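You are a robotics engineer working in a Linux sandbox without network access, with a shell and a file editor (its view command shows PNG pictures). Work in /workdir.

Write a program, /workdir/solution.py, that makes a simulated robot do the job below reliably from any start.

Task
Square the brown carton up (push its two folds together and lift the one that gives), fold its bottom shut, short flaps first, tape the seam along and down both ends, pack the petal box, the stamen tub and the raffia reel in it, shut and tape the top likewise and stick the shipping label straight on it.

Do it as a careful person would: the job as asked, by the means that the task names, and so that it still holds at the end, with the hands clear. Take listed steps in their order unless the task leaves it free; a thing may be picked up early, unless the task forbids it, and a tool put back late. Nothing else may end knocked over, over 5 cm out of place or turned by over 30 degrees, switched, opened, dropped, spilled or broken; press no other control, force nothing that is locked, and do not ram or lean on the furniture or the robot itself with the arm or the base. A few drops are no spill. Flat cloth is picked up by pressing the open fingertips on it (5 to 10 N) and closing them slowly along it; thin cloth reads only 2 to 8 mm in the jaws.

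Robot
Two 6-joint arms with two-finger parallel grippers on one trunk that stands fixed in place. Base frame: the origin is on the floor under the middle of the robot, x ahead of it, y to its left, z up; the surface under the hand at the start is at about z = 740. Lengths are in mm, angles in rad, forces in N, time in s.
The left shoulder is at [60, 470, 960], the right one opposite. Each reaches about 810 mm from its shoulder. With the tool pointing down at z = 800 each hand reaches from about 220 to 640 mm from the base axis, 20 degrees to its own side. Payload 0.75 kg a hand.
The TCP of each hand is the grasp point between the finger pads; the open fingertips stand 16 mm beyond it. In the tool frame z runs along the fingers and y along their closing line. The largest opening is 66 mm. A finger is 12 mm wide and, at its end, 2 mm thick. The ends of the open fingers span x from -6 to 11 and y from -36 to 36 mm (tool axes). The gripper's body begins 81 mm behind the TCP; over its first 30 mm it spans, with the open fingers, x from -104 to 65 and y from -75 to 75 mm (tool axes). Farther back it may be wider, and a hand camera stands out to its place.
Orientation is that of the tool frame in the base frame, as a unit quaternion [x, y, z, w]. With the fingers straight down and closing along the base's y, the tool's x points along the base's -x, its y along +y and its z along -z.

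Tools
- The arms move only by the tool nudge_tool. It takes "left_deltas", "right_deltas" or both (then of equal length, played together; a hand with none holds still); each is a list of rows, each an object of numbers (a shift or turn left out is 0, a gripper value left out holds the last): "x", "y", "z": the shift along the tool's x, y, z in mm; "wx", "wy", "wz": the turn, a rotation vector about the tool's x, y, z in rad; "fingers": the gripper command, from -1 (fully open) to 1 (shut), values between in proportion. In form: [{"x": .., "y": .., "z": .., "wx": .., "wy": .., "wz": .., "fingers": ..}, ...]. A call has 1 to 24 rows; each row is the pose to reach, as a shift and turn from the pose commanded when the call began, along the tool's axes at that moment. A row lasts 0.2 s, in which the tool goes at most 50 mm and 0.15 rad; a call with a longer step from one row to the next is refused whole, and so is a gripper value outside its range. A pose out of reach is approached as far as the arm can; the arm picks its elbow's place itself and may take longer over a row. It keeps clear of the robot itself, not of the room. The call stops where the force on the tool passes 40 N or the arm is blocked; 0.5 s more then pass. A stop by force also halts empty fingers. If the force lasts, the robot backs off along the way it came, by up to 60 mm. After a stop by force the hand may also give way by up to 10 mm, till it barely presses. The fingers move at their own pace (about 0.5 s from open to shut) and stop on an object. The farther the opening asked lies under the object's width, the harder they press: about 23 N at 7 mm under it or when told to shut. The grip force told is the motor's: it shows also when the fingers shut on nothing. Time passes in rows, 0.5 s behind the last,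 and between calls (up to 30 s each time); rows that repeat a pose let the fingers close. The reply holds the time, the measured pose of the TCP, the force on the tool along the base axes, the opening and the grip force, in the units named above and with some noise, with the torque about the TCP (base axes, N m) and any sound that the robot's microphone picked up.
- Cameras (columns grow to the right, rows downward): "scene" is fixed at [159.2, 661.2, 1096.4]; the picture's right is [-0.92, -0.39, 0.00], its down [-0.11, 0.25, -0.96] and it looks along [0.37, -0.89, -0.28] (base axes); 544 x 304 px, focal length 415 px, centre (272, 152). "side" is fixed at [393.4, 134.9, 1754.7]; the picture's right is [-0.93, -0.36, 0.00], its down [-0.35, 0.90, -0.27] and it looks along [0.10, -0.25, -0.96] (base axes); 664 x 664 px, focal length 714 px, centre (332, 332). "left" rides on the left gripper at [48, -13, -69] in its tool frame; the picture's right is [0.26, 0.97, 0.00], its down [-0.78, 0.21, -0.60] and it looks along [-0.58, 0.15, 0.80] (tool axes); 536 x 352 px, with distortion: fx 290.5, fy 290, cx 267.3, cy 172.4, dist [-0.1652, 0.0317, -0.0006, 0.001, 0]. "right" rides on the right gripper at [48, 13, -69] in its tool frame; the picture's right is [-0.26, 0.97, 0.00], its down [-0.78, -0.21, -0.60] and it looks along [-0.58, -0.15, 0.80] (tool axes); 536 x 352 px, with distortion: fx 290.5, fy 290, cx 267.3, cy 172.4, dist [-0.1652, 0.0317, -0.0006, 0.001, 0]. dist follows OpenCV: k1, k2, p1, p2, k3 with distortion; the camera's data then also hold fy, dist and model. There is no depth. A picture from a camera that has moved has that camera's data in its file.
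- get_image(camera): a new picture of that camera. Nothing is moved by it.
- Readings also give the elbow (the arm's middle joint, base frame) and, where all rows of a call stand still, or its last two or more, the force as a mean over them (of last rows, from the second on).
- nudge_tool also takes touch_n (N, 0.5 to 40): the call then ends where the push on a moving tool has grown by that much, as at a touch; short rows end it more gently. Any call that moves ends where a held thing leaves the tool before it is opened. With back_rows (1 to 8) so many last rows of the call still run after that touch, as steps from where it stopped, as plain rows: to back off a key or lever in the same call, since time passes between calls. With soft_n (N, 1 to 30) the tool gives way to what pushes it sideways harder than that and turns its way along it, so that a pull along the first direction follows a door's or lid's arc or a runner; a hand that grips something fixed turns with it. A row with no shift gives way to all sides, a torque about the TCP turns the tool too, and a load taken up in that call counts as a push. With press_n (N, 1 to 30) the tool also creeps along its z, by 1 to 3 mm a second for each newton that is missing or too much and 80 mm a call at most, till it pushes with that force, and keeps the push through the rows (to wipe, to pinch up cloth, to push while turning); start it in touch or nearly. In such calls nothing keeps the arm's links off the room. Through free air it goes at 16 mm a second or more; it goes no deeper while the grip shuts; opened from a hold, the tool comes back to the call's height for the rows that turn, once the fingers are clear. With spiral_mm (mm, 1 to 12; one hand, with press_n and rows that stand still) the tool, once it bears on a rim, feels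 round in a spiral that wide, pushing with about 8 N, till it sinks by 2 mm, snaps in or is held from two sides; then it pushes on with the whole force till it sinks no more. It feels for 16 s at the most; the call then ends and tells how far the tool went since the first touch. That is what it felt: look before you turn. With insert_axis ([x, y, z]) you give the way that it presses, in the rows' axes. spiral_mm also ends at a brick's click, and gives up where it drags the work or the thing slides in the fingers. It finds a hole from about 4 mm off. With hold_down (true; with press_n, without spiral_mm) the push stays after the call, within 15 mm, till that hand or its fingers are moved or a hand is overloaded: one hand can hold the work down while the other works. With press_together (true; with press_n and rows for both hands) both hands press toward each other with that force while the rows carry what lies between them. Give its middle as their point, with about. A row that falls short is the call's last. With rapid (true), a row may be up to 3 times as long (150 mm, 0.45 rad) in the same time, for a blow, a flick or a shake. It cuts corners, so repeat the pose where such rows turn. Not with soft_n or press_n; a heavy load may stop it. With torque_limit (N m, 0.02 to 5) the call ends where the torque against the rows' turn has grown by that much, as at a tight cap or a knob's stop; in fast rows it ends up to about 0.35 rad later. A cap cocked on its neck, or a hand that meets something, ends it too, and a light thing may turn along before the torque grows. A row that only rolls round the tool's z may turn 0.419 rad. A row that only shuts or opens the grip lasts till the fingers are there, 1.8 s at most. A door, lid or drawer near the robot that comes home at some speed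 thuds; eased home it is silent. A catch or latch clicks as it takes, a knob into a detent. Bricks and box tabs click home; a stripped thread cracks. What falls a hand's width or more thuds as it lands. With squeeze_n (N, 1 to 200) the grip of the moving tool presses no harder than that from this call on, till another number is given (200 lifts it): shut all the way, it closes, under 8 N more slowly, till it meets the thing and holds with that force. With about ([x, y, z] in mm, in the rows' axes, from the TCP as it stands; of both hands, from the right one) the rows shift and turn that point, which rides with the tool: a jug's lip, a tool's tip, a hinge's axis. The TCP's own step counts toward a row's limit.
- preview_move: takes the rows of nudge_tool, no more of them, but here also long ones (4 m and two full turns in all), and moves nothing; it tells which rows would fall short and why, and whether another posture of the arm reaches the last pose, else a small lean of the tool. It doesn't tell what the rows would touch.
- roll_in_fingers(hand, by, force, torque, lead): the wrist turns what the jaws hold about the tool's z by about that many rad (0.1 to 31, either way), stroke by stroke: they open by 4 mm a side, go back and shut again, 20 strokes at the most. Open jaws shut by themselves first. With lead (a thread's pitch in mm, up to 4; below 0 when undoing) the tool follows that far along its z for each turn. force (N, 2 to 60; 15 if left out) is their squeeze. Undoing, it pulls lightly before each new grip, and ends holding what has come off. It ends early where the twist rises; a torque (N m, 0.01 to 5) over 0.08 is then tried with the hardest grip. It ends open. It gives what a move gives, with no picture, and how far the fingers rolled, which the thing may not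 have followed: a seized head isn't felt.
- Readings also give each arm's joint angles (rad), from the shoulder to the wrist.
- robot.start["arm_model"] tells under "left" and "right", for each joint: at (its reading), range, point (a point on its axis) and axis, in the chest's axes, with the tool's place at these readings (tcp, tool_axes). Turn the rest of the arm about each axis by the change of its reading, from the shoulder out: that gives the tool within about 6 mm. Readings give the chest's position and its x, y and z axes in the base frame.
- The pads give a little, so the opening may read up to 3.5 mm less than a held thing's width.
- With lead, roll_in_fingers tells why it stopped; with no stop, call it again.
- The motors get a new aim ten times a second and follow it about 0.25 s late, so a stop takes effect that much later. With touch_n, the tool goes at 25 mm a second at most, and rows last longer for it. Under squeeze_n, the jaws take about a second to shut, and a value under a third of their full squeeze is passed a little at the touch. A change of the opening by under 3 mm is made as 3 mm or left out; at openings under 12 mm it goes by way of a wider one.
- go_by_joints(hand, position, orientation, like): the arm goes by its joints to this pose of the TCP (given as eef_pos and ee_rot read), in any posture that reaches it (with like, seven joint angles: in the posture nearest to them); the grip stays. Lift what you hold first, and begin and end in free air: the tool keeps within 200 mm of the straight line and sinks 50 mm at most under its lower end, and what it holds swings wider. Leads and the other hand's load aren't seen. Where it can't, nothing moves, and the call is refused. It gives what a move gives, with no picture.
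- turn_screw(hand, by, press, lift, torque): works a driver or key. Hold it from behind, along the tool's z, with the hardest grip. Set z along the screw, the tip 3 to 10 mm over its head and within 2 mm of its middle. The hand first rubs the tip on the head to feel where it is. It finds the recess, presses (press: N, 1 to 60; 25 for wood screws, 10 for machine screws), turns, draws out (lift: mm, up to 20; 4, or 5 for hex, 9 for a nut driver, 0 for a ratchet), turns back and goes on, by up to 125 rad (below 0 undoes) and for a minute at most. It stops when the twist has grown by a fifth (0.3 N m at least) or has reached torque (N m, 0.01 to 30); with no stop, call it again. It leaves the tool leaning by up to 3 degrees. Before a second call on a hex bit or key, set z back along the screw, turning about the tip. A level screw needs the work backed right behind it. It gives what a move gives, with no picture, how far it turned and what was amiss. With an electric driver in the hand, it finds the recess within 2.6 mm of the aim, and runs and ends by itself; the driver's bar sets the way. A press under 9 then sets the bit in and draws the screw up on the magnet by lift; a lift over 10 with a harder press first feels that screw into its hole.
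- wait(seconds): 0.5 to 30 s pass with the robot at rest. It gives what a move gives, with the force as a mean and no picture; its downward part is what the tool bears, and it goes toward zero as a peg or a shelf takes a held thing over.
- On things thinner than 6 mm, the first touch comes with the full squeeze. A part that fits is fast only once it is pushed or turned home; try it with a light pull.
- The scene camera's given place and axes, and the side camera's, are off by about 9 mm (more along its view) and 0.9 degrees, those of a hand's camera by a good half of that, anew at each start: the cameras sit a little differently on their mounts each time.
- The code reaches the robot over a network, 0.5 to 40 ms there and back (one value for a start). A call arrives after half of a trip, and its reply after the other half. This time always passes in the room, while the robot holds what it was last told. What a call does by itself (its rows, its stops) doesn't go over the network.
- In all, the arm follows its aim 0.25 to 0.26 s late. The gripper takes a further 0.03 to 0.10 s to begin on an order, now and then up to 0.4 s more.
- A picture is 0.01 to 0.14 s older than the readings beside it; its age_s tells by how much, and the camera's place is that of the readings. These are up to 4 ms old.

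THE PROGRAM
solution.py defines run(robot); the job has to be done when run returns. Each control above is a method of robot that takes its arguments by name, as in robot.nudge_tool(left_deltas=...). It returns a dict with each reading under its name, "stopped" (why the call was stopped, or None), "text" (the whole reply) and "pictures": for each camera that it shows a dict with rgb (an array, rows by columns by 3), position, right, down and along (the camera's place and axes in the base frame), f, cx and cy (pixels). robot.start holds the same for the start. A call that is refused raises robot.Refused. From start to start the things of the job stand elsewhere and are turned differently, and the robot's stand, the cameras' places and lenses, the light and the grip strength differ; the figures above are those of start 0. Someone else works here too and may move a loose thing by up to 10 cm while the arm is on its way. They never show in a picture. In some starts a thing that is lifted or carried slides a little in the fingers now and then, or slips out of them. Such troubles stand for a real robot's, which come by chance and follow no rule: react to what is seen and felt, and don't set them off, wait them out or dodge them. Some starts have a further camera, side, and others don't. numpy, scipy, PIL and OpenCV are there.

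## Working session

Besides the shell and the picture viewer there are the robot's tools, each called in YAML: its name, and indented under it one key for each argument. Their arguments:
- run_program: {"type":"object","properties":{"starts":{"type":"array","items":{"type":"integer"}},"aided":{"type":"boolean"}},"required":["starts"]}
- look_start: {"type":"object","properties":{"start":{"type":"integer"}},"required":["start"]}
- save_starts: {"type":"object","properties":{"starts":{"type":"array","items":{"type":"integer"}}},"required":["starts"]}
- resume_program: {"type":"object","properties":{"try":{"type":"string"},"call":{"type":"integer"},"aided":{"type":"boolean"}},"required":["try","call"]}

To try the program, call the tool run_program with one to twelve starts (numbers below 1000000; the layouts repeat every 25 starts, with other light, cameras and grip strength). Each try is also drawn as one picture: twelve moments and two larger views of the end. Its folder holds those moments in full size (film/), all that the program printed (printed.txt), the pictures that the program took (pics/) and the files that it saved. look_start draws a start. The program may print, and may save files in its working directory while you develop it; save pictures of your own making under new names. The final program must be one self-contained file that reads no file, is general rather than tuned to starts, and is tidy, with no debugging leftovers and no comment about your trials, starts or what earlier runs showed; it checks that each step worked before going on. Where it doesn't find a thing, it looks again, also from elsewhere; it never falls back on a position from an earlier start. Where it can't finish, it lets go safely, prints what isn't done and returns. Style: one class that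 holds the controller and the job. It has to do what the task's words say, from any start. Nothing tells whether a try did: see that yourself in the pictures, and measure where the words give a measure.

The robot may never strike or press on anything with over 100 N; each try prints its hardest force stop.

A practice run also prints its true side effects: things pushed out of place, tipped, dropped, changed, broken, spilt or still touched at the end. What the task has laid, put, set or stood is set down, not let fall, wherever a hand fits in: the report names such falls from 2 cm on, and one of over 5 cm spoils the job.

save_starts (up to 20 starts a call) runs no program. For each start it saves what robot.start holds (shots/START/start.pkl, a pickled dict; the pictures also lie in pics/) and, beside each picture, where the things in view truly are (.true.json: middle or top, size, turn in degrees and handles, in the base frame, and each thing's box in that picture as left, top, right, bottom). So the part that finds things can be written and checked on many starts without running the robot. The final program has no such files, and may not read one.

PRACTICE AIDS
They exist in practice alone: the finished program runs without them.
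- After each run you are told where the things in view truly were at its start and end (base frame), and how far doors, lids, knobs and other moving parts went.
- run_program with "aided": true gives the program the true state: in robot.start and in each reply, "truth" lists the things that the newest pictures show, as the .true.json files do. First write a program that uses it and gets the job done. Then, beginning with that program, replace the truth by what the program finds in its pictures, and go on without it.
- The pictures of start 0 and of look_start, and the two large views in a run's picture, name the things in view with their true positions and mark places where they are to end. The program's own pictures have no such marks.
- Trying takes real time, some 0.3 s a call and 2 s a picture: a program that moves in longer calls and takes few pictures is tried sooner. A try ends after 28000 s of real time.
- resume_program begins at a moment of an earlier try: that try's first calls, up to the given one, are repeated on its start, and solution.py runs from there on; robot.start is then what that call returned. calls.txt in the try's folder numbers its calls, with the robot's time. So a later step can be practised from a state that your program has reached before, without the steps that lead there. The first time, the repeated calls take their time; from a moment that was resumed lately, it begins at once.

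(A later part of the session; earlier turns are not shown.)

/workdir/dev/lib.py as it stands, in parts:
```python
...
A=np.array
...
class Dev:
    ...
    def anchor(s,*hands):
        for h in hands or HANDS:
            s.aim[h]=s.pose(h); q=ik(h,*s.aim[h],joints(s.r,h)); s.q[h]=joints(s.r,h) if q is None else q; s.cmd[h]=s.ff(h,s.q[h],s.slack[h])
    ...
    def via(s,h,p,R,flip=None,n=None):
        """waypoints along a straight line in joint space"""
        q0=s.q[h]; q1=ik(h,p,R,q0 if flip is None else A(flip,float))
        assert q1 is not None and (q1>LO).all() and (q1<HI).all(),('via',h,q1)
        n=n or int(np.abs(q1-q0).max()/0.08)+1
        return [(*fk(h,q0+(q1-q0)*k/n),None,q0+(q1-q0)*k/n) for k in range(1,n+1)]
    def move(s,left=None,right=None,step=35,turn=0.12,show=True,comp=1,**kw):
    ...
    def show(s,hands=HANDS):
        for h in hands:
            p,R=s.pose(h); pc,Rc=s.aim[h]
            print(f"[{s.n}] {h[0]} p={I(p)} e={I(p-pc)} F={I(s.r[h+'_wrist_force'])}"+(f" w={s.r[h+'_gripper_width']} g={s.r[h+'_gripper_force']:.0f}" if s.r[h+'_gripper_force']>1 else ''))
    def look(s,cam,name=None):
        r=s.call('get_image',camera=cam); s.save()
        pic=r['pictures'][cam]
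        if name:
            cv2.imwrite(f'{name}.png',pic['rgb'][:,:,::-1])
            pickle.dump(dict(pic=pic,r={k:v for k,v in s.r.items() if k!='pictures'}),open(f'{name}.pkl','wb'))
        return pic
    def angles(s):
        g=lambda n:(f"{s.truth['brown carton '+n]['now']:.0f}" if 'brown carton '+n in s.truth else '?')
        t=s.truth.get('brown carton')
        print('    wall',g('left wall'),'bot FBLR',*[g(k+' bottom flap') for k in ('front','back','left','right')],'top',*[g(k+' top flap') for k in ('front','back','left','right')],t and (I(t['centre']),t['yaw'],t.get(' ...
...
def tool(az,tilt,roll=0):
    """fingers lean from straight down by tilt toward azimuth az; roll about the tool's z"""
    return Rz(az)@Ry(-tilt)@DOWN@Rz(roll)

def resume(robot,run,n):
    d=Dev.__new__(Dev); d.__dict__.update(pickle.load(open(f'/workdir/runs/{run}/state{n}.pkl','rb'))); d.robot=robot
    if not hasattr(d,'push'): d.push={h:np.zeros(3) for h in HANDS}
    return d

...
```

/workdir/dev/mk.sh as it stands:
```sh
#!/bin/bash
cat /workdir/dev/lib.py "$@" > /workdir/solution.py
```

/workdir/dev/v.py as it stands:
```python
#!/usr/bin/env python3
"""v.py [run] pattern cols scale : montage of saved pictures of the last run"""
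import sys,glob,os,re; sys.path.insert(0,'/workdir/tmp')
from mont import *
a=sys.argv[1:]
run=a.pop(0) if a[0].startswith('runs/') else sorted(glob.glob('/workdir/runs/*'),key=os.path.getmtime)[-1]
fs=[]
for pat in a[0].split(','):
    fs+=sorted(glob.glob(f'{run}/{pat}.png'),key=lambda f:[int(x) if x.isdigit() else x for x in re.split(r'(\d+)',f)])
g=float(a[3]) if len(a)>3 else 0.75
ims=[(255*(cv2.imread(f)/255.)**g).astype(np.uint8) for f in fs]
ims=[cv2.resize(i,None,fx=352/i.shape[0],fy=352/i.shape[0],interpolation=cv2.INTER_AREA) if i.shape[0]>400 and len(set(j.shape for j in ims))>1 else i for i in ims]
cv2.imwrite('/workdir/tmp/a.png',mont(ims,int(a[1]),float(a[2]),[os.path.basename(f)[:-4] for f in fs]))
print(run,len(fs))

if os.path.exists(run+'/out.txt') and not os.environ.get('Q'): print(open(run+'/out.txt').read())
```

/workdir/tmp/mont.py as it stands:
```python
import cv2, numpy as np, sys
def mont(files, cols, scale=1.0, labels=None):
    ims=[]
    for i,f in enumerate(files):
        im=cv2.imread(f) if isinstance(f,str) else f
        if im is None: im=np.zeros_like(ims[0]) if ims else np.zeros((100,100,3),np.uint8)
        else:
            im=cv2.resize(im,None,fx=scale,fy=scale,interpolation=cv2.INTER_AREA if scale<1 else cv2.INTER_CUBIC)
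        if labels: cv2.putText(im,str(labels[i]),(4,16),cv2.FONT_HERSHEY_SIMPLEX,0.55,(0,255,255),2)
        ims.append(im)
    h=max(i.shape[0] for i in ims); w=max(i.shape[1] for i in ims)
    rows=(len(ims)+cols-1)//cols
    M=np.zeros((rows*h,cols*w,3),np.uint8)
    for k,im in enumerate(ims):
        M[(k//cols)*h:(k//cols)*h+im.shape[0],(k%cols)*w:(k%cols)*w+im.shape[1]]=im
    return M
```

View /workdir/tmp/a.png

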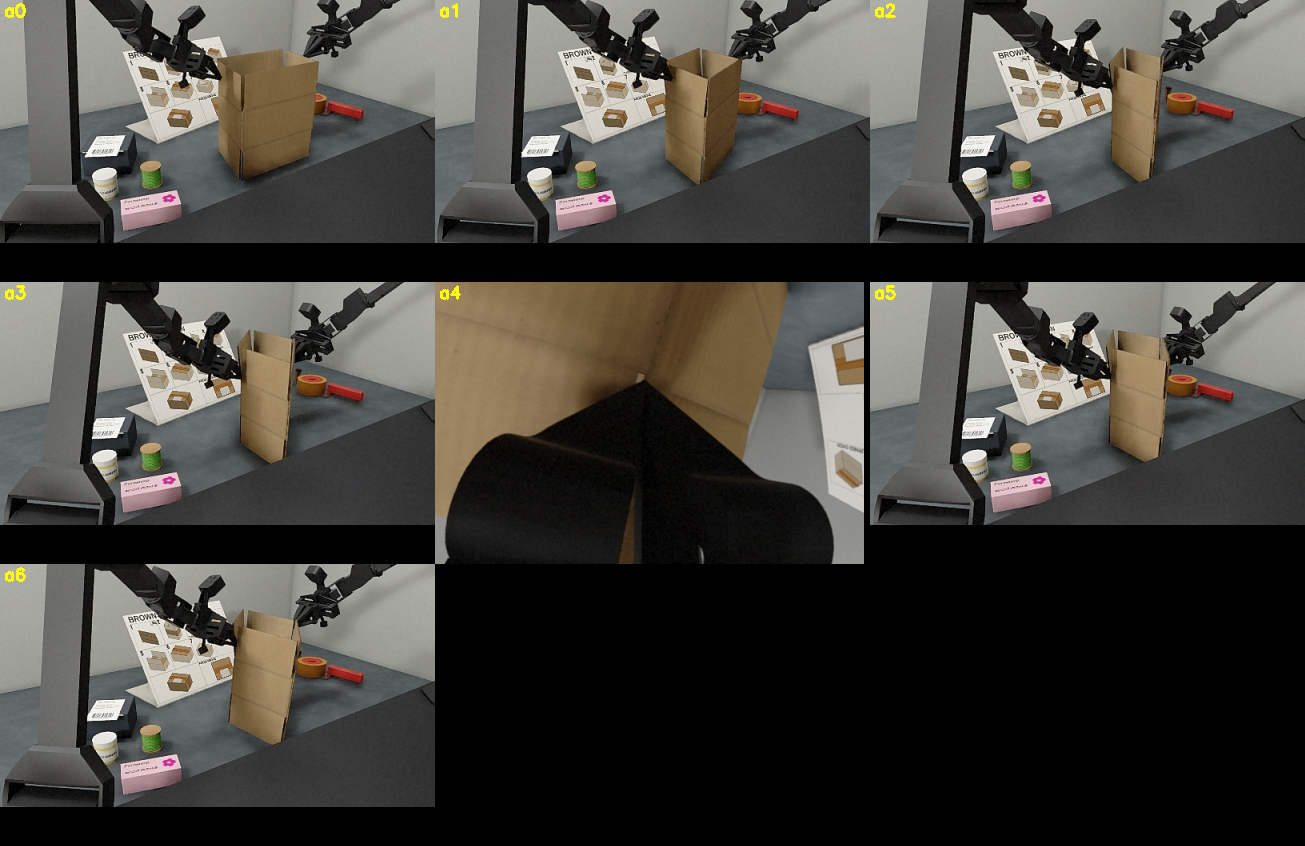

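```bash
cd /workdir
cat > dev/e16.py <<'EOF'
def run(robot):
    d=resume(robot,'030_start9',89)
    tip=A([0,0,16.]); S=lambda a:np.sin(np.radians(a)); K=lambda a:np.cos(np.radians(a))
    RL=tool(-90,58)
    def L(u,v): return (A([430,3-u,923+v])-RL@tip,RL,1)
    d.move(left=d.via('left',*L(-60,160)[:2]))
    d.move(left=L(-40,65),step=20); d.anchor('left'); d.look('scene','a0'); d.angles()
    def go(*As,name=None):
        d.move(left=[L(r*S(a),r*K(a)) for a,r in As],step=8); d.look('scene',name); d.angles()
    go((-15,65)); go((0,65)); go((15,65)); go((30,60),name='a1'); go((45,58)); go((0,60))
    go((45,58),(60,55),name='a2'); go((75,50),(90,45),name='a3'); d.look('left','a4'); go((60,50),(20,60),(0,60))
    go((60,50),(90,45),(105,42),name='a5'); go((120,40)); go((90,45),(60,50),(30,60),(0,60),name='a6')
EOF
dev/mk.sh dev/e16.py; python3 dev/mock.py 030 89
```

```text
mock ok
```

resume_program:
  try: "030_start9"
  call: 89
  aided: true

```text
start 9: the program ran to its end; ended at 174 s after 28 calls; force stops 0; side effects: carton back bottom is still touched; picture: runs/032_start9/film.png
truly, at the start (base frame, mm): brown carton middle [433.0, -36.0, 742.0], turned -104.0 degrees; petal box middle [319.0, 286.0, 760.0], turned -106.0 degrees; brown carton inside top [390.0, -25.0, 828.0], turned -104.0 degrees; stamen tub middle [453.0, 343.0, 769.0], turned -90.0 degrees; raffia reel middle [442.0, 235.0, 765.0], turned -84.0 degrees; shipping label middle [560.0, 308.0, 815.0], turned -118.0 degrees; brown carton left bottom flap middle [354.0, 19.0, 749.0], turned to 0.0 degrees (shut 90.0, open 0.0); brown carton front bottom flap middle [342.0, -14.0, 742.0], turned to 0.0 degrees (shut 90.0, open 0.0); brown carton left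 wall middle [441.0, -2.0, 749.0], turned to 2.0 degrees (shut 90.0, open 0.0); brown carton back bottom flap middle [302.0, -179.0, 752.0], turned to 0.0 degrees (shut 90.0, open 0.0); brown carton back wall middle [393.0, -201.0, 752.0], turned to 178.0 degrees (shut 90.0, open 0.0); brown carton left top flap middle [529.0, -23.0, 749.0], turned to 0.0 degrees (shut 90.0, open 0.0); brown carton front top flap middle [524.0, -58.0, 742.0], turned to 0.0 degrees (shut 90.0, open 0.0); brown carton back top flap middle [484.0, -223.0, 752.0], turned to 0.0 degrees (shut 90.0, open 0.0); label feeder middle [583.0, 296.0, 777.0], turned -118.0 degrees; carton leaflet middle [776.0, -47.0, 873.0], turned -77.0 degrees
truly, at the end (base frame, mm): brown carton middle [324.0, -148.0, 876.0], turned -90.0 degrees; petal box middle [319.0, 286.0, 760.0], turned -106.0 degrees; brown carton inside top [410.0, -148.0, 923.0], turned -90.0 degrees; stamen tub middle [453.0, 343.0, 769.0], turned -90.0 degrees; raffia reel middle [440.0, 237.0, 765.0], turned -85.0 degrees; shipping label middle [560.0, 308.0, 815.0], turned -118.0 degrees; brown carton back bottom flap middle [500.0, -134.0, 975.0], turned to -7.0 degrees (shut 90.0, open 0.0); brown carton left bottom flap middle [408.0, -20.0, 969.0], turned to 1.4 degrees (shut 90.0, open 0.0); brown carton left wall middle [411.0, -19.0, 879.0], turned to 94.9 degrees (shut 90.0, open 0.0); brown carton back wall middle [497.0, -134.0, 881.0], turned to 85.1 degrees (shut 90.0, open 0.0); brown carton right bottom flap middle [409.0, -263.0, 969.0], turned to -0.0 degrees (shut 90.0, open 0.0); brown carton front bottom flap middle [322.0, -148.0, 970.0], turned to 0.0 degrees (shut 90.0, open 0.0); brown carton right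 wall middle [411.0, -263.0, 879.0], turned to 94.9 degrees (shut 90.0, open 0.0); brown carton left top flap middle [413.0, -19.0, 789.0], turned to 0.0 degrees (shut 90.0, open 0.0); brown carton back top flap middle [500.0, -134.0, 788.0], turned to 0.1 degrees (shut 90.0, open 0.0); brown carton right top flap middle [414.0, -262.0, 789.0], turned to 0.6 degrees (shut 90.0, open 0.0)
truly, parts that move: brown carton left bottom flap turns from 90 (shut) to 0 (open) degrees: 0 at the start, 0 to 6.3 on the way, 1.4 at the end; brown carton front bottom flap turns from 90 (shut) to 0 (open) degrees: 0 at the start, 0 to 0 on the way, 0 at the end; brown carton left wall turns from 90 (shut) to 0 (open) degrees: 2 at the start, 2 to 118 on the way, 94.9 at the end; brown carton back bottom flap turns from 90 (shut) to 0 (open) degrees: 0 at the start, -9.6 to 0 on the way, -7 at the end; brown carton back wall turns from 90 (shut) to 0 (open) degrees: 178 at the start, 62 to 178 on the way, 85.1 at the end; brown carton left top flap turns from 90 (shut) to 0 (open) degrees: 0 at the start, 0 to 0 on the way, 0 at the end; brown carton front top flap turns from 90 (shut) to 0 (open) degrees: 0 at the start, 0 to 1.3 on the way, 0.7 at the end; brown carton back top flap turns from 90 (shut) to 0 (open) degrees: 0 at the start, 0 to 0.1 on the way, 0.1 at the end
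```

```bash
cd /workdir && python3 dev/v.py 'a*' 3 0.8 | cut -c1-250 
```

```text
/workdir/runs/032_start9 7
[90] l p=431,75,1094 e=1,-2,3 F=-6,4,-2
[91] l p=430,54,999 e=0,-3,3 F=3,-1,4 w=0.0 g=18
    wall 75 bot FBLR 0 -7 0 -0 top 0 0 0 1 ('327,-79,883', -90.0, 89)
[93] l p=430,33,995 e=0,0,1 F=-6,6,0 w=0.0 g=18
    wall 75 bot FBLR 0 -7 0 -0 top 0 0 0 1 ('327,-79,882', -90.0, 89)
[95] l p=431,18,998 e=1,2,1 F=-6,7,0 w=0.0 g=19
    wall 75 bot FBLR 0 -7 2 -0 top 1 0 0 1 ('327,-79,882', -90.0, 89)
[97] l p=432,2,996 e=2,2,2 F=-6,8,0 w=0.0 g=19
    wall 85 bot FBLR 0 -6 6 -0 top 1 0 0 1 ('321,-111,882', -90.0, 90)
[99] l p=432,-11,985 e=2,2,1 F=-6,8,1 w=0.0 g=19
    wall 98 bot FBLR 0 -6 6 -0 top 1 0 0 1 ('323,-153,882', -90.0, 90)
[101] l p=430,-22,974 e=0,2,2 F=-6,8,1 w=0.0 g=19
    wall 109 bot FBLR 0 -5 6 -0 top 1 0 0 1 ('331,-183,881', -90.0, 91)
[103] l p=431,16,988 e=1,0,-3 F=7,-6,-1 w=0.0 g=19
    wall 96 bot FBLR 0 -6 1 -0 top 1 0 0 1 ('323,-148,881', -90.0, 90)
[105] l p=431,-30,960 e=1,1,1 F=-8,9,1 w=0.0 g=19
    wall 116 bot FBLR 0 -5 5 -0 top 1 0 0 1 ('340,-205,881', -90.0, 91)
[107] l p=430,-29,934 e=0,-1,3 F=1,-1,4 w=0.0 g=19
    wall 118 bot FBLR 0 -5 2 -0 top 1 0 0 1 ('342,-209,880', -91.0, 90)
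[110] l p=431,17,989 e=1,0,-3 F=6,-6,-1 w=0.0 g=18
    wall 96 bot FBLR 0 -6 2 -0 top 1 0 0 1 ('324,-148,879', -90.0, 90)
[112] l p=430,-23,922 e=0,1,1 F=1,0,2 w=0.0 g=19
    wall 112 bot FBLR 0 -7 1 -0 top 1 0 0 1 ('337,-198,877', -90.0, 88)
[114] l p=431,-17,913 e=1,1,2 F=2,0,2 w=0.0 g=19
    wall 108 bot FBLR 0 -7 1 -0 top 1 0 0 1 ('332,-185,876', -90.0, 88)
[116] l p=431,18,989 e=1,1,-2 F=7,-6,-1 w=0.0 g=19
    wall 95 bot FBLR 0 -7 1 -0 top 1 0 0 1 ('324,-148,876', -90.0, 88)
```

View /workdir/tmp/a.png

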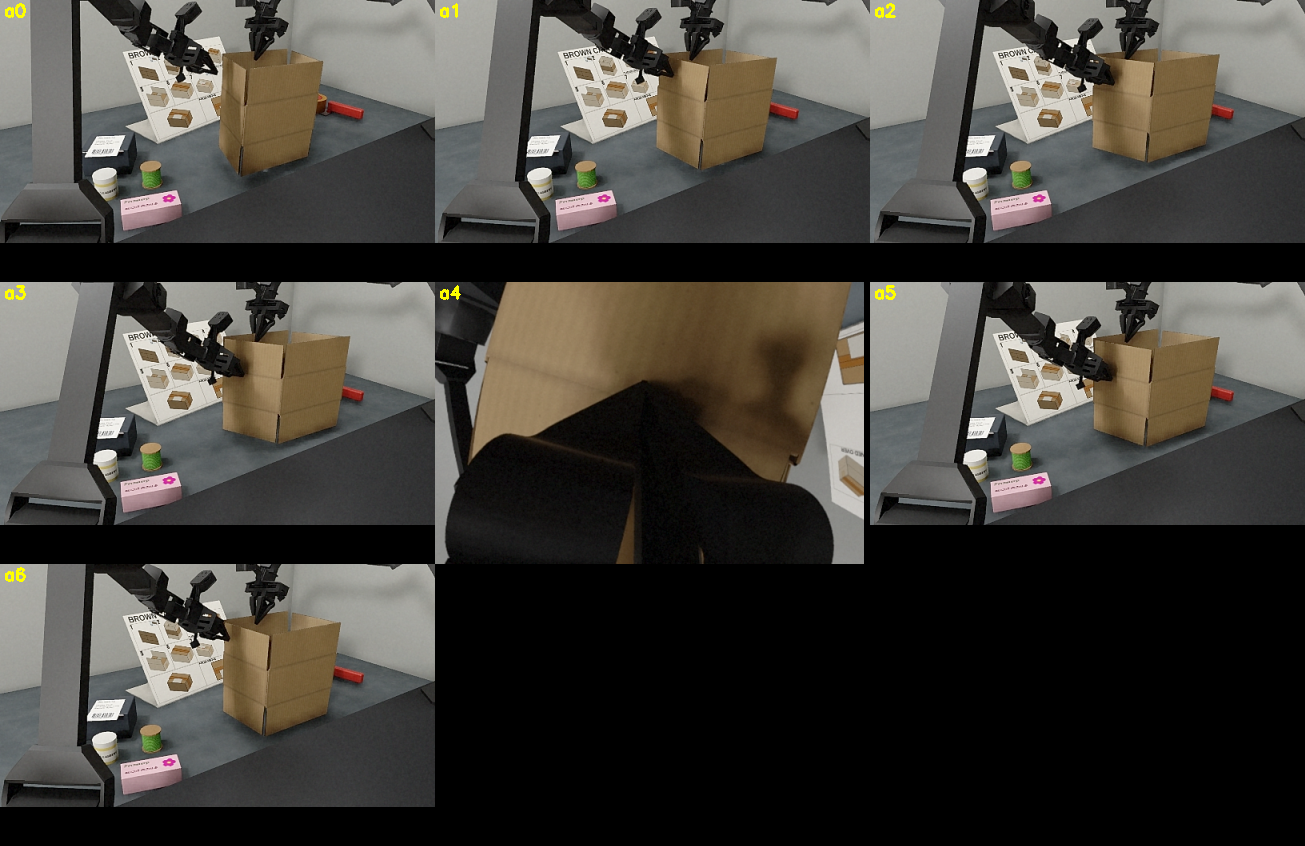

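```bash
cd /workdir
cat > dev/e17.py <<'EOF'
def run(robot):
    d=resume(robot,'030_start9',90)
    tip=A([0,0,16.]); S=lambda a:np.sin(np.radians(a)); K=lambda a:np.cos(np.radians(a))
    RL=tool(-90,58)
    def L(u,v): return (A([474,5-u,923+v])-RL@tip,RL,1)
    d.move(right=[(d.aim['right'][0]+[1,0,0],None,1)]*4); d.look('scene'); d.angles()
    d.move(left=d.via('left',*L(-60,160)[:2]))
    d.move(left=L(-30,68),step=20); d.anchor('left'); d.look('scene','a0'); d.angles()
    def go(*As,name=None):
        d.move(left=[L(r*S(a),r*K(a)) for a,r in As],step=8,show=False); d.look('scene',name); d.angles()
    go((0,68)); go((15,68)); go((30,65),name='a1'); go((45,60)); go((0,65))
    go((45,60),(60,55),name='a2'); go((75,50),(90,45),name='a3'); d.show(); d.look('left','a4'); go((60,50),(20,60),(0,60))
    go((60,50),(90,45),(105,42),name='a5'); go((120,40)); d.show(); go((90,45),(60,50),(30,60),(0,60),name='a6')
EOF
dev/mk.sh dev/e17.py; python3 dev/mock.py 030 90
```

```text
mock ok
```

resume_program:
  try: "030_start9"
  call: 90
  aided: true

```text
start 9: the program ran to its end; ended at 176 s after 28 calls; force stops 0; side effects: carton back bottom is still touched; picture: runs/033_start9/film.png
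truly, at the start (base frame, mm): brown carton middle [433.0, -36.0, 742.0], turned -104.0 degrees; petal box middle [319.0, 286.0, 760.0], turned -106.0 degrees; brown carton inside top [390.0, -25.0, 828.0], turned -104.0 degrees; stamen tub middle [453.0, 343.0, 769.0], turned -90.0 degrees; raffia reel middle [442.0, 235.0, 765.0], turned -84.0 degrees; shipping label middle [560.0, 308.0, 815.0], turned -118.0 degrees; brown carton left bottom flap middle [354.0, 19.0, 749.0], turned to 0.0 degrees (shut 90.0, open 0.0); brown carton front bottom flap middle [342.0, -14.0, 742.0], turned to 0.0 degrees (shut 90.0, open 0.0); brown carton left wall middle [441.0, -2.0, 749.0], turned to 2.0 degrees (shut 90.0, open 0.0); brown carton back bottom flap middle [302.0, -179.0, 752.0], turned to 0.0 degrees (shut 90.0, open 0.0); brown carton back wall middle [393.0, -201.0, 752.0], turned to 178.0 degrees (shut 90.0, open 0.0); brown carton left top flap middle [529.0, -23.0, 749.0], turned to 0.0 degrees (shut 90.0, open 0.0); brown carton front top flap middle [524.0, -58.0, 742.0], turned to 0.0 degrees (shut 90.0, open 0.0); brown carton back top flap middle [484.0, -223.0, 752.0], turned to 0.0 degrees (shut 90.0, open 0.0); label feeder middle [583.0, 296.0, 777.0], turned -118.0 degrees; carton leaflet middle [776.0, -47.0, 873.0], turned -77.0 degrees
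truly, at the end (base frame, mm): brown carton middle [324.0, -82.0, 877.0], turned -89.0 degrees; petal box middle [319.0, 286.0, 760.0], turned -106.0 degrees; brown carton inside top [410.0, -81.0, 922.0], turned -89.0 degrees; stamen tub middle [453.0, 343.0, 769.0], turned -90.0 degrees; raffia reel middle [440.0, 237.0, 765.0], turned -85.0 degrees; shipping label middle [560.0, 308.0, 815.0], turned -118.0 degrees; brown carton back bottom flap middle [498.0, -118.0, 971.0], turned to -7.0 degrees (shut 90.0, open 0.0); brown carton left bottom flap middle [406.0, 18.0, 967.0], turned to 4.7 degrees (shut 90.0, open 0.0); brown carton back wall middle [494.0, -118.0, 877.0], turned to 103.0 degrees (shut 90.0, open 0.0); brown carton left wall middle [408.0, 22.0, 877.0], turned to 77.0 degrees (shut 90.0, open 0.0); brown carton right bottom flap middle [409.0, -222.0, 967.0], turned to -0.0 degrees (shut 90.0, open 0.0); brown carton right wall middle [410.0, -222.0, 877.0], turned to 77.0 degrees (shut 90.0, open 0.0); brown carton front bottom flap middle [322.0, -82.0, 970.0], turned to -1.3 degrees (shut 90.0, open 0.0); brown carton left top flap middle [408.0, 22.0, 787.0], turned to 0.0 degrees (shut 90.0, open 0.0); brown carton back top flap middle [493.0, -118.0, 783.0], turned to 0.9 degrees (shut 90.0, open 0.0); brown carton right top flap middle [410.0, -221.0, 787.0], turned to 0.6 degrees (shut 90.0, open 0.0)
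truly, parts that move: brown carton left bottom flap turns from 90 (shut) to 0 (open) degrees: 0 at the start, 0 to 17.8 on the way, 4.7 at the end; brown carton front bottom flap turns from 90 (shut) to 0 (open) degrees: 0 at the start, -3.1 to 0 on the way, -1.3 at the end; brown carton left wall turns from 90 (shut) to 0 (open) degrees: 2 at the start, 2 to 77 on the way, 77 at the end; brown carton back bottom flap turns from 90 (shut) to 0 (open) degrees: 0 at the start, -10.8 to 0 on the way, -7 at the end; brown carton back wall turns from 90 (shut) to 0 (open) degrees: 178 at the start, 103 to 178 on the way, 103 at the end; brown carton left top flap turns from 90 (shut) to 0 (open) degrees: 0 at the start, 0 to 0 on the way, 0 at the end; brown carton front top flap turns from 90 (shut) to 0 (open) degrees: 0 at the start, 0 to 0 on the way, 0 at the end; brown carton back top flap turns from 90 (shut) to 0 (open) degrees: 0 at the start, -0.6 to 3.2 on the way, 0.9 at the end
```

```bash
cd /workdir && python3 dev/v.py 'a[1-6]' 3 0.8 | cut -c1-250 
```

```text
/workdir/runs/033_start9 6
[91] r p=502,-125,998 e=1,0,5 F=-9,-6,0 w=2.6 g=24
    wall 75 bot FBLR 0 -6 0 -0 top 0 0 0 1 ('327,-75,876', -90.0, 90)
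[93] l p=473,76,1094 e=-1,-2,3 F=-9,4,-3
[94] l p=472,47,1004 e=-2,-2,4 F=2,-1,3 w=0.0 g=18
    wall 75 bot FBLR 0 -6 0 -0 top 0 0 0 1 ('327,-75,876', -90.0, 90)
    wall 75 bot FBLR 0 -6 2 -0 top 0 0 0 1 ('327,-75,876', -90.0, 90)
    wall 75 bot FBLR -0 -6 10 -0 top 0 0 0 1 ('328,-77,876', -90.0, 90)
    wall 74 bot FBLR -2 -7 12 -0 top 0 0 0 1 ('327,-78,876', -88.0, 90)
    wall 74 bot FBLR -2 -8 13 -0 top 0 1 0 1 ('329,-80,876', -89.0, 90)
    wall 75 bot FBLR -1 -7 0 -0 top 0 -1 0 1 ('324,-78,877', -89.0, 90)
    wall 74 bot FBLR -2 -9 14 -0 top 0 2 0 1 ('331,-81,877', -90.0, 90)
    wall 74 bot FBLR -3 -11 18 -0 top 0 1 0 1 ('329,-82,877', -90.0, 90)
[109] l p=489,-23,974 e=15,3,42 F=4,3,21 w=0.0 g=19
[109] r p=510,-137,997 e=9,-12,4 F=-7,-10,0 w=3.2 g=24
    wall 76 bot FBLR -1 -7 5 -0 top 0 0 0 1 ('323,-77,876', -89.0, 90)
    wall 75 bot FBLR -2 -8 15 -0 top 0 3 0 1 ('332,-87,877', -90.0, 90)
    wall 76 bot FBLR -2 -10 15 -0 top 0 2 0 1 ('329,-87,877', -90.0, 90)
[116] l p=491,-16,962 e=17,0,51 F=6,0,24 w=0.0 g=19
[116] r p=510,-137,997 e=10,-12,4 F=-4,-9,0 w=3.2 g=24
    wall 77 bot FBLR -1 -7 5 -0 top 0 1 0 1 ('324,-82,877', -89.0, 90)
```

View /workdir/tmp/a.png

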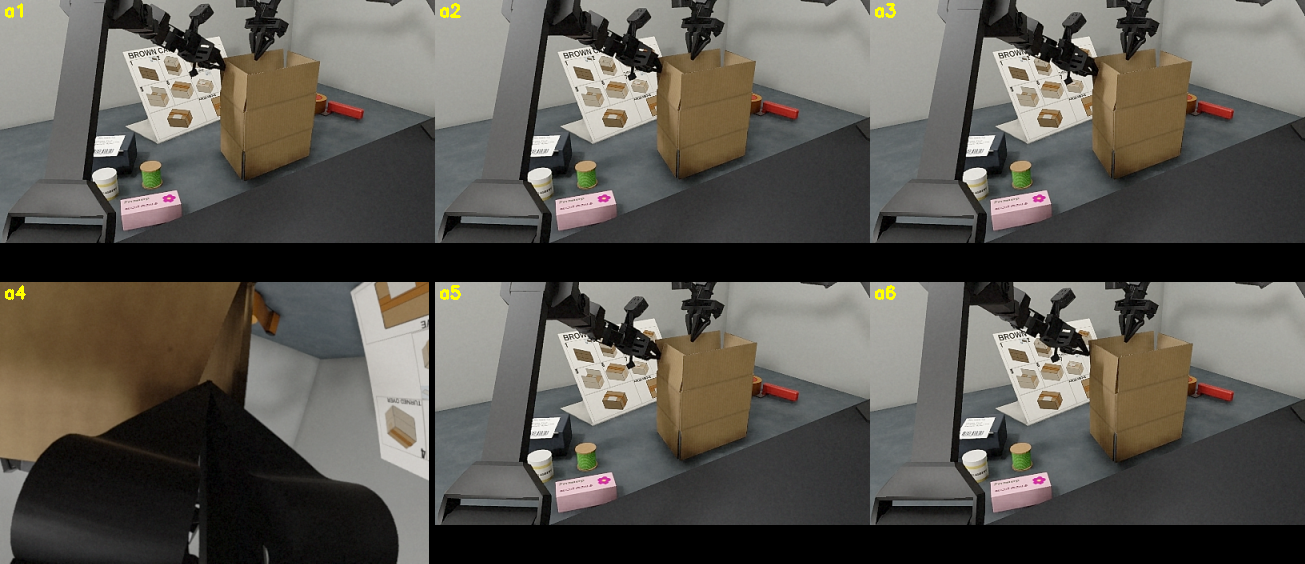

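```bash
cd /workdir && sed -i 's/RL=tool(-90,58)/RL=tool(-62,58)/; s/A(\[474,5-u/A([468,6-u/' dev/e17.py && dev/mk.sh dev/e17.py; python3 dev/mock.py 030 90
```

```text
mock ok
```

resume_program:
  try: "030_start9"
  call: 90
  aided: true

```text
start 9: the program ran to its end; ended at 175 s after 28 calls; force stops 0; side effects: carton back bottom is still touched; picture: runs/034_start9/film.png
truly, at the start (base frame, mm): brown carton middle [433.0, -36.0, 742.0], turned -104.0 degrees; petal box middle [319.0, 286.0, 760.0], turned -106.0 degrees; brown carton inside top [390.0, -25.0, 828.0], turned -104.0 degrees; stamen tub middle [453.0, 343.0, 769.0], turned -90.0 degrees; raffia reel middle [442.0, 235.0, 765.0], turned -84.0 degrees; shipping label middle [560.0, 308.0, 815.0], turned -118.0 degrees; brown carton left bottom flap middle [354.0, 19.0, 749.0], turned to 0.0 degrees (shut 90.0, open 0.0); brown carton front bottom flap middle [342.0, -14.0, 742.0], turned to 0.0 degrees (shut 90.0, open 0.0); brown carton left wall middle [441.0, -2.0, 749.0], turned to 2.0 degrees (shut 90.0, open 0.0); brown carton back bottom flap middle [302.0, -179.0, 752.0], turned to 0.0 degrees (shut 90.0, open 0.0); brown carton back wall middle [393.0, -201.0, 752.0], turned to 178.0 degrees (shut 90.0, open 0.0); brown carton left top flap middle [529.0, -23.0, 749.0], turned to 0.0 degrees (shut 90.0, open 0.0); brown carton front top flap middle [524.0, -58.0, 742.0], turned to 0.0 degrees (shut 90.0, open 0.0); brown carton back top flap middle [484.0, -223.0, 752.0], turned to 0.0 degrees (shut 90.0, open 0.0); label feeder middle [583.0, 296.0, 777.0], turned -118.0 degrees; carton leaflet middle [776.0, -47.0, 873.0], turned -77.0 degrees
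truly, at the end (base frame, mm): brown carton middle [323.0, -126.0, 877.0], turned -90.0 degrees; petal box middle [319.0, 286.0, 760.0], turned -106.0 degrees; stamen tub middle [453.0, 343.0, 769.0], turned -90.0 degrees; raffia reel middle [440.0, 237.0, 765.0], turned -85.0 degrees; shipping label middle [560.0, 308.0, 815.0], turned -118.0 degrees; brown carton back bottom flap middle [501.0, -119.0, 970.0], turned to -6.0 degrees (shut 90.0, open 0.0); brown carton left bottom flap middle [411.0, -36.0, 948.0], turned to 55.2 degrees (shut 90.0, open 0.0); brown carton left wall middle [410.0, -1.0, 876.0], turned to 91.8 degrees (shut 90.0, open 0.0); brown carton back wall middle [497.0, -120.0, 877.0], turned to 88.2 degrees (shut 90.0, open 0.0); brown carton right bottom flap middle [410.0, -244.0, 967.0], turned to -0.0 degrees (shut 90.0, open 0.0); brown carton front bottom flap middle [322.0, -125.0, 971.0], turned to -1.5 degrees (shut 90.0, open 0.0); brown carton right wall middle [411.0, -244.0, 877.0], turned to 91.8 degrees (shut 90.0, open 0.0); brown carton left top flap middle [410.0, -1.0, 787.0], turned to 0.0 degrees (shut 90.0, open 0.0); brown carton back top flap middle [497.0, -120.0, 783.0], turned to -0.4 degrees (shut 90.0, open 0.0); brown carton right top flap middle [410.0, -244.0, 787.0], turned to 0.6 degrees (shut 90.0, open 0.0); brown carton front top flap middle [325.0, -126.0, 783.0], turned to 1.5 degrees (shut 90.0, open 0.0)
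truly, parts that move: brown carton left bottom flap turns from 90 (shut) to 0 (open) degrees: 0 at the start, 0 to 106.9 on the way, 55.2 at the end; brown carton front bottom flap turns from 90 (shut) to 0 (open) degrees: 0 at the start, -3.7 to 0 on the way, -1.5 at the end; brown carton left wall turns from 90 (shut) to 0 (open) degrees: 2 at the start, 2 to 92 on the way, 91.8 at the end; brown carton back bottom flap turns from 90 (shut) to 0 (open) degrees: 0 at the start, -6.9 to 0 on the way, -6 at the end; brown carton back wall turns from 90 (shut) to 0 (open) degrees: 178 at the start, 88 to 178 on the way, 88.2 at the end; brown carton left top flap turns from 90 (shut) to 0 (open) degrees: 0 at the start, 0 to 0 on the way, 0 at the end; brown carton front top flap turns from 90 (shut) to 0 (open) degrees: 0 at the start, 0 to 1.5 on the way, 1.5 at the end; brown carton back top flap turns from 90 (shut) to 0 (open) degrees: 0 at the start, -0.4 to 0.1 on the way, -0.4 at the end
```

```bash
cd /workdir && python3 dev/v.py 'a[1-6]' 3 0.8 | cut -c1-250 
```

```text
/workdir/runs/034_start9 6
[91] r p=502,-125,998 e=1,0,5 F=-9,-6,0 w=2.6 g=24
    wall 75 bot FBLR 0 -6 0 -0 top 0 0 0 1 ('327,-75,876', -90.0, 90)
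[93] l p=461,76,1093 e=0,-2,1 F=-7,4,-2
[94] l p=460,46,1003 e=-2,-2,3 F=1,0,3 w=0.0 g=18
    wall 75 bot FBLR 0 -6 0 -0 top 0 0 0 1 ('327,-75,876', -90.0, 90)
    wall 75 bot FBLR 0 -6 2 -0 top 0 0 0 1 ('327,-75,876', -90.0, 90)
    wall 76 bot FBLR -0 -6 10 -0 top 0 0 0 1 ('329,-78,877', -90.0, 90)
    wall 77 bot FBLR -2 -6 18 -0 top 0 0 0 1 ('329,-84,876', -90.0, 90)
    wall 80 bot FBLR -3 -6 28 -0 top 0 0 0 1 ('327,-94,876', -90.0, 90)
    wall 80 bot FBLR -2 -6 11 -0 top 0 -0 0 1 ('326,-94,876', -90.0, 90)
    wall 85 bot FBLR -2 -6 46 -0 top 1 -0 0 1 ('325,-109,876', -90.0, 90)
    wall 86 bot FBLR -4 -6 62 -0 top 1 -0 0 1 ('324,-109,877', -90.0, 90)
[109] l p=468,-29,960 e=7,-2,28 F=5,-2,13 w=0.0 g=19
[109] r p=506,-128,997 e=5,-4,4 F=-2,-2,1 w=2.6 g=24
    wall 86 bot FBLR -2 -6 30 -0 top 1 -0 0 1 ('324,-110,876', -90.0, 90)
    wall 92 bot FBLR -2 -6 98 -0 top 1 0 0 1 ('324,-126,876', -90.0, 90)
    wall 92 bot FBLR -2 -6 107 -0 top 1 0 0 1 ('324,-126,877', -90.0, 90)
[116] l p=465,-23,932 e=3,-6,20 F=4,-7,10 w=0.0 g=19
[116] r p=505,-128,998 e=4,-2,4 F=-2,-2,2 w=2.6 g=24
    wall 92 bot FBLR -2 -6 55 -0 top 2 -0 0 1 ('323,-126,877', -90.0, 90)
```

View /workdir/tmp/a.png

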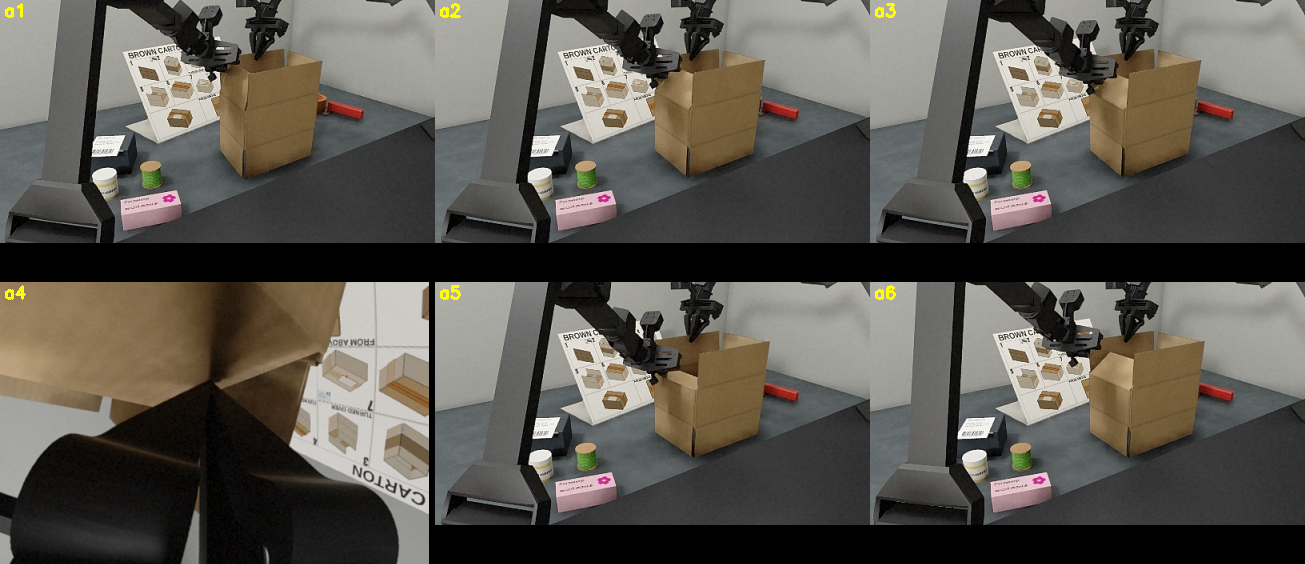

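```bash
cd /workdir
cat > dev/e18.py <<'EOF'
def run(robot):
    d=resume(robot,'034_start9',118)
    tip=A([0,0,16.]); S=lambda a:np.sin(np.radians(a)); K=lambda a:np.cos(np.radians(a))
    RL=tool(-90,40); g=A([322,-75,992.])
    d.move(left=[(d.aim['left'][0]+[0,20,70],None,-0.3),(g-RL[:,2]*70,RL)]); d.anchor('left'); d.move(left=(g,RL),step=15); d.move(left=[(None,None,1)]*4)
    d.move(right=[(None,None,-0.3)]*3+[(d.aim['right'][0]+[0,-30,70],None)],step=20); d.look('scene'); d.angles()
    RR=tool(90,55)
    def Rr(u,v): return (A([385,-246+u,923+v])-RR@tip,RR,1)
    d.move(right=d.via('right',*Rr(-50,150)[:2])); d.move(right=Rr(-25,68),step=20); d.anchor('right')
    def go(*As,name=None):
        a,r=As[-1]; f=0.3*np.radians(a)/r*1e3; d.push['right']=f*A([0,K(a),-S(a)])
        d.move(right=[Rr(r*S(a),r*K(a)) for a,r in As],step=8); d.look('scene',name); d.angles()
    go((0,68),(30,65)); go((60,58)); go((90,50),name='a1'); go((110,45)); go((125,42),name='a2'); go((90,45),(60,50),(30,60),(0,68))
    RR=tool(90,40)
    def F(u,v): return (A([499-u,-170,927+v])-RR@tip,RR,1)
    def N(u,v): return (A([322+u+34,-85,927+v])-RL@tip,RL,-1)
    d.move(right=[Rr(-30,130),F(-25,130),F(-25,68)]); d.anchor('right')
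    d.move(left=[(None,None,-1)]*3+[N(-8,68)],step=10); d.look('scene','a3'); d.angles()
    def go(a,b,r=66,name=None):
        d.push['left']=0.45*np.radians(a)/r*1e3*A([K(a),0,-S(a)]); d.push['right']=0.45*np.radians(b)/r*1e3*A([-K(b),0,-S(b)])
        d.move(left=N(r*S(a),r*K(a)),right=F(r*S(b),r*K(b)),step=6); d.look('scene',name); d.angles()
    go(0,0); go(15,15); go(30,30,name='a4'); go(35,45); go(35,60,name='a5'); d.look('left','a6')
EOF
dev/mk.sh dev/e18.py; python3 dev/mock.py 034 118
```

```text
mock ok
```

resume_program:
  try: "034_start9"
  call: 118
  aided: true

```text
start 9: the program ran to its end; ended at 210 s after 33 calls; force stops 0; side effects: carton front bottom is still touched; carton right bottom is still touched; picture: runs/035_start9/film.png
truly, at the start (base frame, mm): brown carton middle [433.0, -36.0, 742.0], turned -104.0 degrees; petal box middle [319.0, 286.0, 760.0], turned -106.0 degrees; brown carton inside top [390.0, -25.0, 828.0], turned -104.0 degrees; stamen tub middle [453.0, 343.0, 769.0], turned -90.0 degrees; raffia reel middle [442.0, 235.0, 765.0], turned -84.0 degrees; shipping label middle [560.0, 308.0, 815.0], turned -118.0 degrees; brown carton left bottom flap middle [354.0, 19.0, 749.0], turned to 0.0 degrees (shut 90.0, open 0.0); brown carton front bottom flap middle [342.0, -14.0, 742.0], turned to 0.0 degrees (shut 90.0, open 0.0); brown carton left wall middle [441.0, -2.0, 749.0], turned to 2.0 degrees (shut 90.0, open 0.0); brown carton back bottom flap middle [302.0, -179.0, 752.0], turned to 0.0 degrees (shut 90.0, open 0.0); brown carton back wall middle [393.0, -201.0, 752.0], turned to 178.0 degrees (shut 90.0, open 0.0); brown carton left top flap middle [529.0, -23.0, 749.0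], turned to 0.0 degrees (shut 90.0, open 0.0); brown carton front top flap middle [524.0, -58.0, 742.0], turned to 0.0 degrees (shut 90.0, open 0.0); brown carton back top flap middle [484.0, -223.0, 752.0], turned to 0.0 degrees (shut 90.0, open 0.0); label feeder middle [583.0, 296.0, 777.0], turned -118.0 degrees; carton leaflet middle [776.0, -47.0, 873.0], turned -77.0 degrees
truly, at the end (base frame, mm): brown carton middle [336.0, -96.0, 876.0], turned -120.0 degrees; petal box middle [319.0, 286.0, 760.0], turned -106.0 degrees; brown carton inside top [411.0, -139.0, 921.0], turned -120.0 degrees; stamen tub middle [453.0, 343.0, 769.0], turned -90.0 degrees; raffia reel middle [440.0, 237.0, 765.0], turned -85.0 degrees; shipping label middle [560.0, 308.0, 815.0], turned -118.0 degrees; brown carton front bottom flap middle [347.0, -102.0, 968.0], turned to 17.5 degrees (shut 90.0, open 0.0); brown carton right bottom flap middle [362.0, -192.0, 966.0], turned to -9.8 degrees (shut 90.0, open 0.0); brown carton left bottom flap middle [484.0, 8.0, 963.0], turned to 24.5 degrees (shut 90.0, open 0.0); brown carton back bottom flap middle [516.0, -70.0, 969.0], turned to -16.0 degrees (shut 90.0, open 0.0); brown carton right wall middle [361.0, -185.0, 876.0], turned to 131.4 degrees (shut 90.0, open 0.0); brown carton back wall middle [506.0, -64.0, 876.0], turned to 48.6 degrees (shut 90.0, open 0.0); brown carton left wall middle [481.0, 26.0, 876.0], turned to 131.4 degrees (shut 90.0, open 0.0); brown carton right top flap middle [360.0, -185.0, 787.0], turned to 0.6 degrees (shut 90.0, open 0.0); brown carton front top flap middle [336.0, -96.0, 783.0], turned to 0.1 degrees (shut 90.0, open 0.0); brown carton back top flap middle [505.0, -64.0, 783.0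], turned to 1.6 degrees (shut 90.0, open 0.0)
truly, parts that move: brown carton left bottom flap turns from 90 (shut) to 0 (open) degrees: 0 at the start, 0 to 106.9 on the way, 24.5 at the end; brown carton front bottom flap turns from 90 (shut) to 0 (open) degrees: 0 at the start, -3.7 to 26 on the way, 17.5 at the end; brown carton left wall turns from 90 (shut) to 0 (open) degrees: 2 at the start, 2 to 131.4 on the way, 131.4 at the end; brown carton back bottom flap turns from 90 (shut) to 0 (open) degrees: 0 at the start, -23.8 to 0 on the way, -16 at the end; brown carton back wall turns from 90 (shut) to 0 (open) degrees: 178 at the start, 48.6 to 178 on the way, 48.6 at the end; brown carton left top flap turns from 90 (shut) to 0 (open) degrees: 0 at the start, 0 to 0 on the way, 0 at the end; brown carton front top flap turns from 90 (shut) to 0 (open) degrees: 0 at the start, -0.4 to 1.5 on the way, 0.1 at the end; brown carton back top flap turns from 90 (shut) to 0 (open) degrees: 0 at the start, -0.4 to 1.6 on the way, 1.6 at the end
```

```bash
cd /workdir && python3 dev/v.py 'a[1-6]' 3 0.8 | cut -c1-250 
```

```text
/workdir/runs/035_start9 6
[119] l p=325,-30,1047 e=3,0,1 F=-6,7,-3
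[120] l p=322,-75,993 e=0,0,1 F=-4,8,0
[121] l p=322,-76,993 e=0,-1,1 F=-3,4,0 w=2.6 g=24
[122] r p=503,-154,1064 e=2,1,1 F=-13,-7,-6
    wall 90 bot FBLR 3 -6 55 -0 top 1 -0 0 1 ('324,-127,877', -88.0, 90)
[124] r p=387,-308,1079 e=2,1,-3 F=6,0,2
[125] r p=387,-283,998 e=2,1,-2 F=2,-1,3 w=0.0 g=18
[126] r p=389,-234,986 e=4,-7,-2 F=-2,-12,1 w=0.0 g=18
    wall 103 bot FBLR 2 -17 56 2 top 1 -0 0 1 ('328,-127,876', -86.0, 90)
[128] r p=386,-212,959 e=1,-3,-2 F=5,-5,4 w=0.0 g=18
    wall 121 bot FBLR 2 -16 32 1 top 1 -0 0 1 ('328,-127,876', -85.0, 90)
[130] r p=384,-213,926 e=-2,-4,-6 F=3,-2,4 w=0.0 g=18
    wall 121 bot FBLR 3 -16 31 0 top 1 0 0 1 ('327,-127,876', -86.0, 90)
[132] r p=381,-224,906 e=-4,-7,-11 F=1,0,2 w=0.0 g=18
    wall 114 bot FBLR 3 -11 30 0 top 1 0 0 1 ('327,-127,876', -86.0, 90)
[134] r p=384,-233,895 e=-2,-8,-13 F=1,1,2 w=0.0 g=18
    wall 109 bot FBLR 3 -10 31 0 top 1 0 0 1 ('327,-127,876', -86.0, 90)
[136] r p=385,-258,999 e=0,1,-2 F=1,1,-5 w=0.0 g=18
    wall 111 bot FBLR 3 -11 31 1 top 1 0 0 1 ('326,-127,876', -86.0, 90)
[138] r p=522,-182,1010 e=-2,-2,3 F=2,2,3 w=0.0 g=18
[139] l p=349,-74,1008 e=1,1,1 F=-6,9,-2
    wall 97 bot FBLR 1 -8 42 1 top 1 0 0 1 ('324,-112,879', -82.0, 91)
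[141] l p=352,-76,1005 e=-4,-1,0 F=-9,10,-2
[141] r p=505,-185,1002 e=6,-5,-3 F=14,1,2 w=0.0 g=18
    wall 101 bot FBLR 6 -8 43 1 top 1 0 0 1 ('319,-112,876', -85.0, 90)
[143] l p=362,-78,1002 e=-11,-3,-1 F=-16,12,-2
[143] r p=492,-189,1000 e=10,-9,-3 F=19,-1,2 w=0.0 g=18
    wall 108 bot FBLR 19 -14 44 -4 top 1 0 0 1 ('311,-113,876', -92.0, 90)
[145] l p=379,-78,999 e=-10,-3,2 F=-15,14,1
[145] r p=478,-190,994 e=12,-9,-3 F=17,-3,3 w=0.0 g=18
    wall 120 bot FBLR 26 -24 42 -12 top -0 0 0 1 ('313,-104,876', -107.0, 90)
[147] l p=390,-74,998 e=-3,0,5 F=-12,10,3 w=66.1 g=1
[147] r p=456,-183,977 e=4,-2,-9 F=15,1,0 w=0.0 g=18
    wall 129 bot FBLR 22 -21 32 -12 top 0 2 0 1 ('326,-97,876', -117.0, 90)
[149] l p=395,-72,997 e=1,2,4 F=-10,8,1
[149] r p=443,-180,962 e=1,0,-11 F=12,1,1 w=0.0 g=18
    wall 131 bot FBLR 18 -16 24 -10 top 0 2 0 1 ('336,-96,876', -120.0, 90)
```

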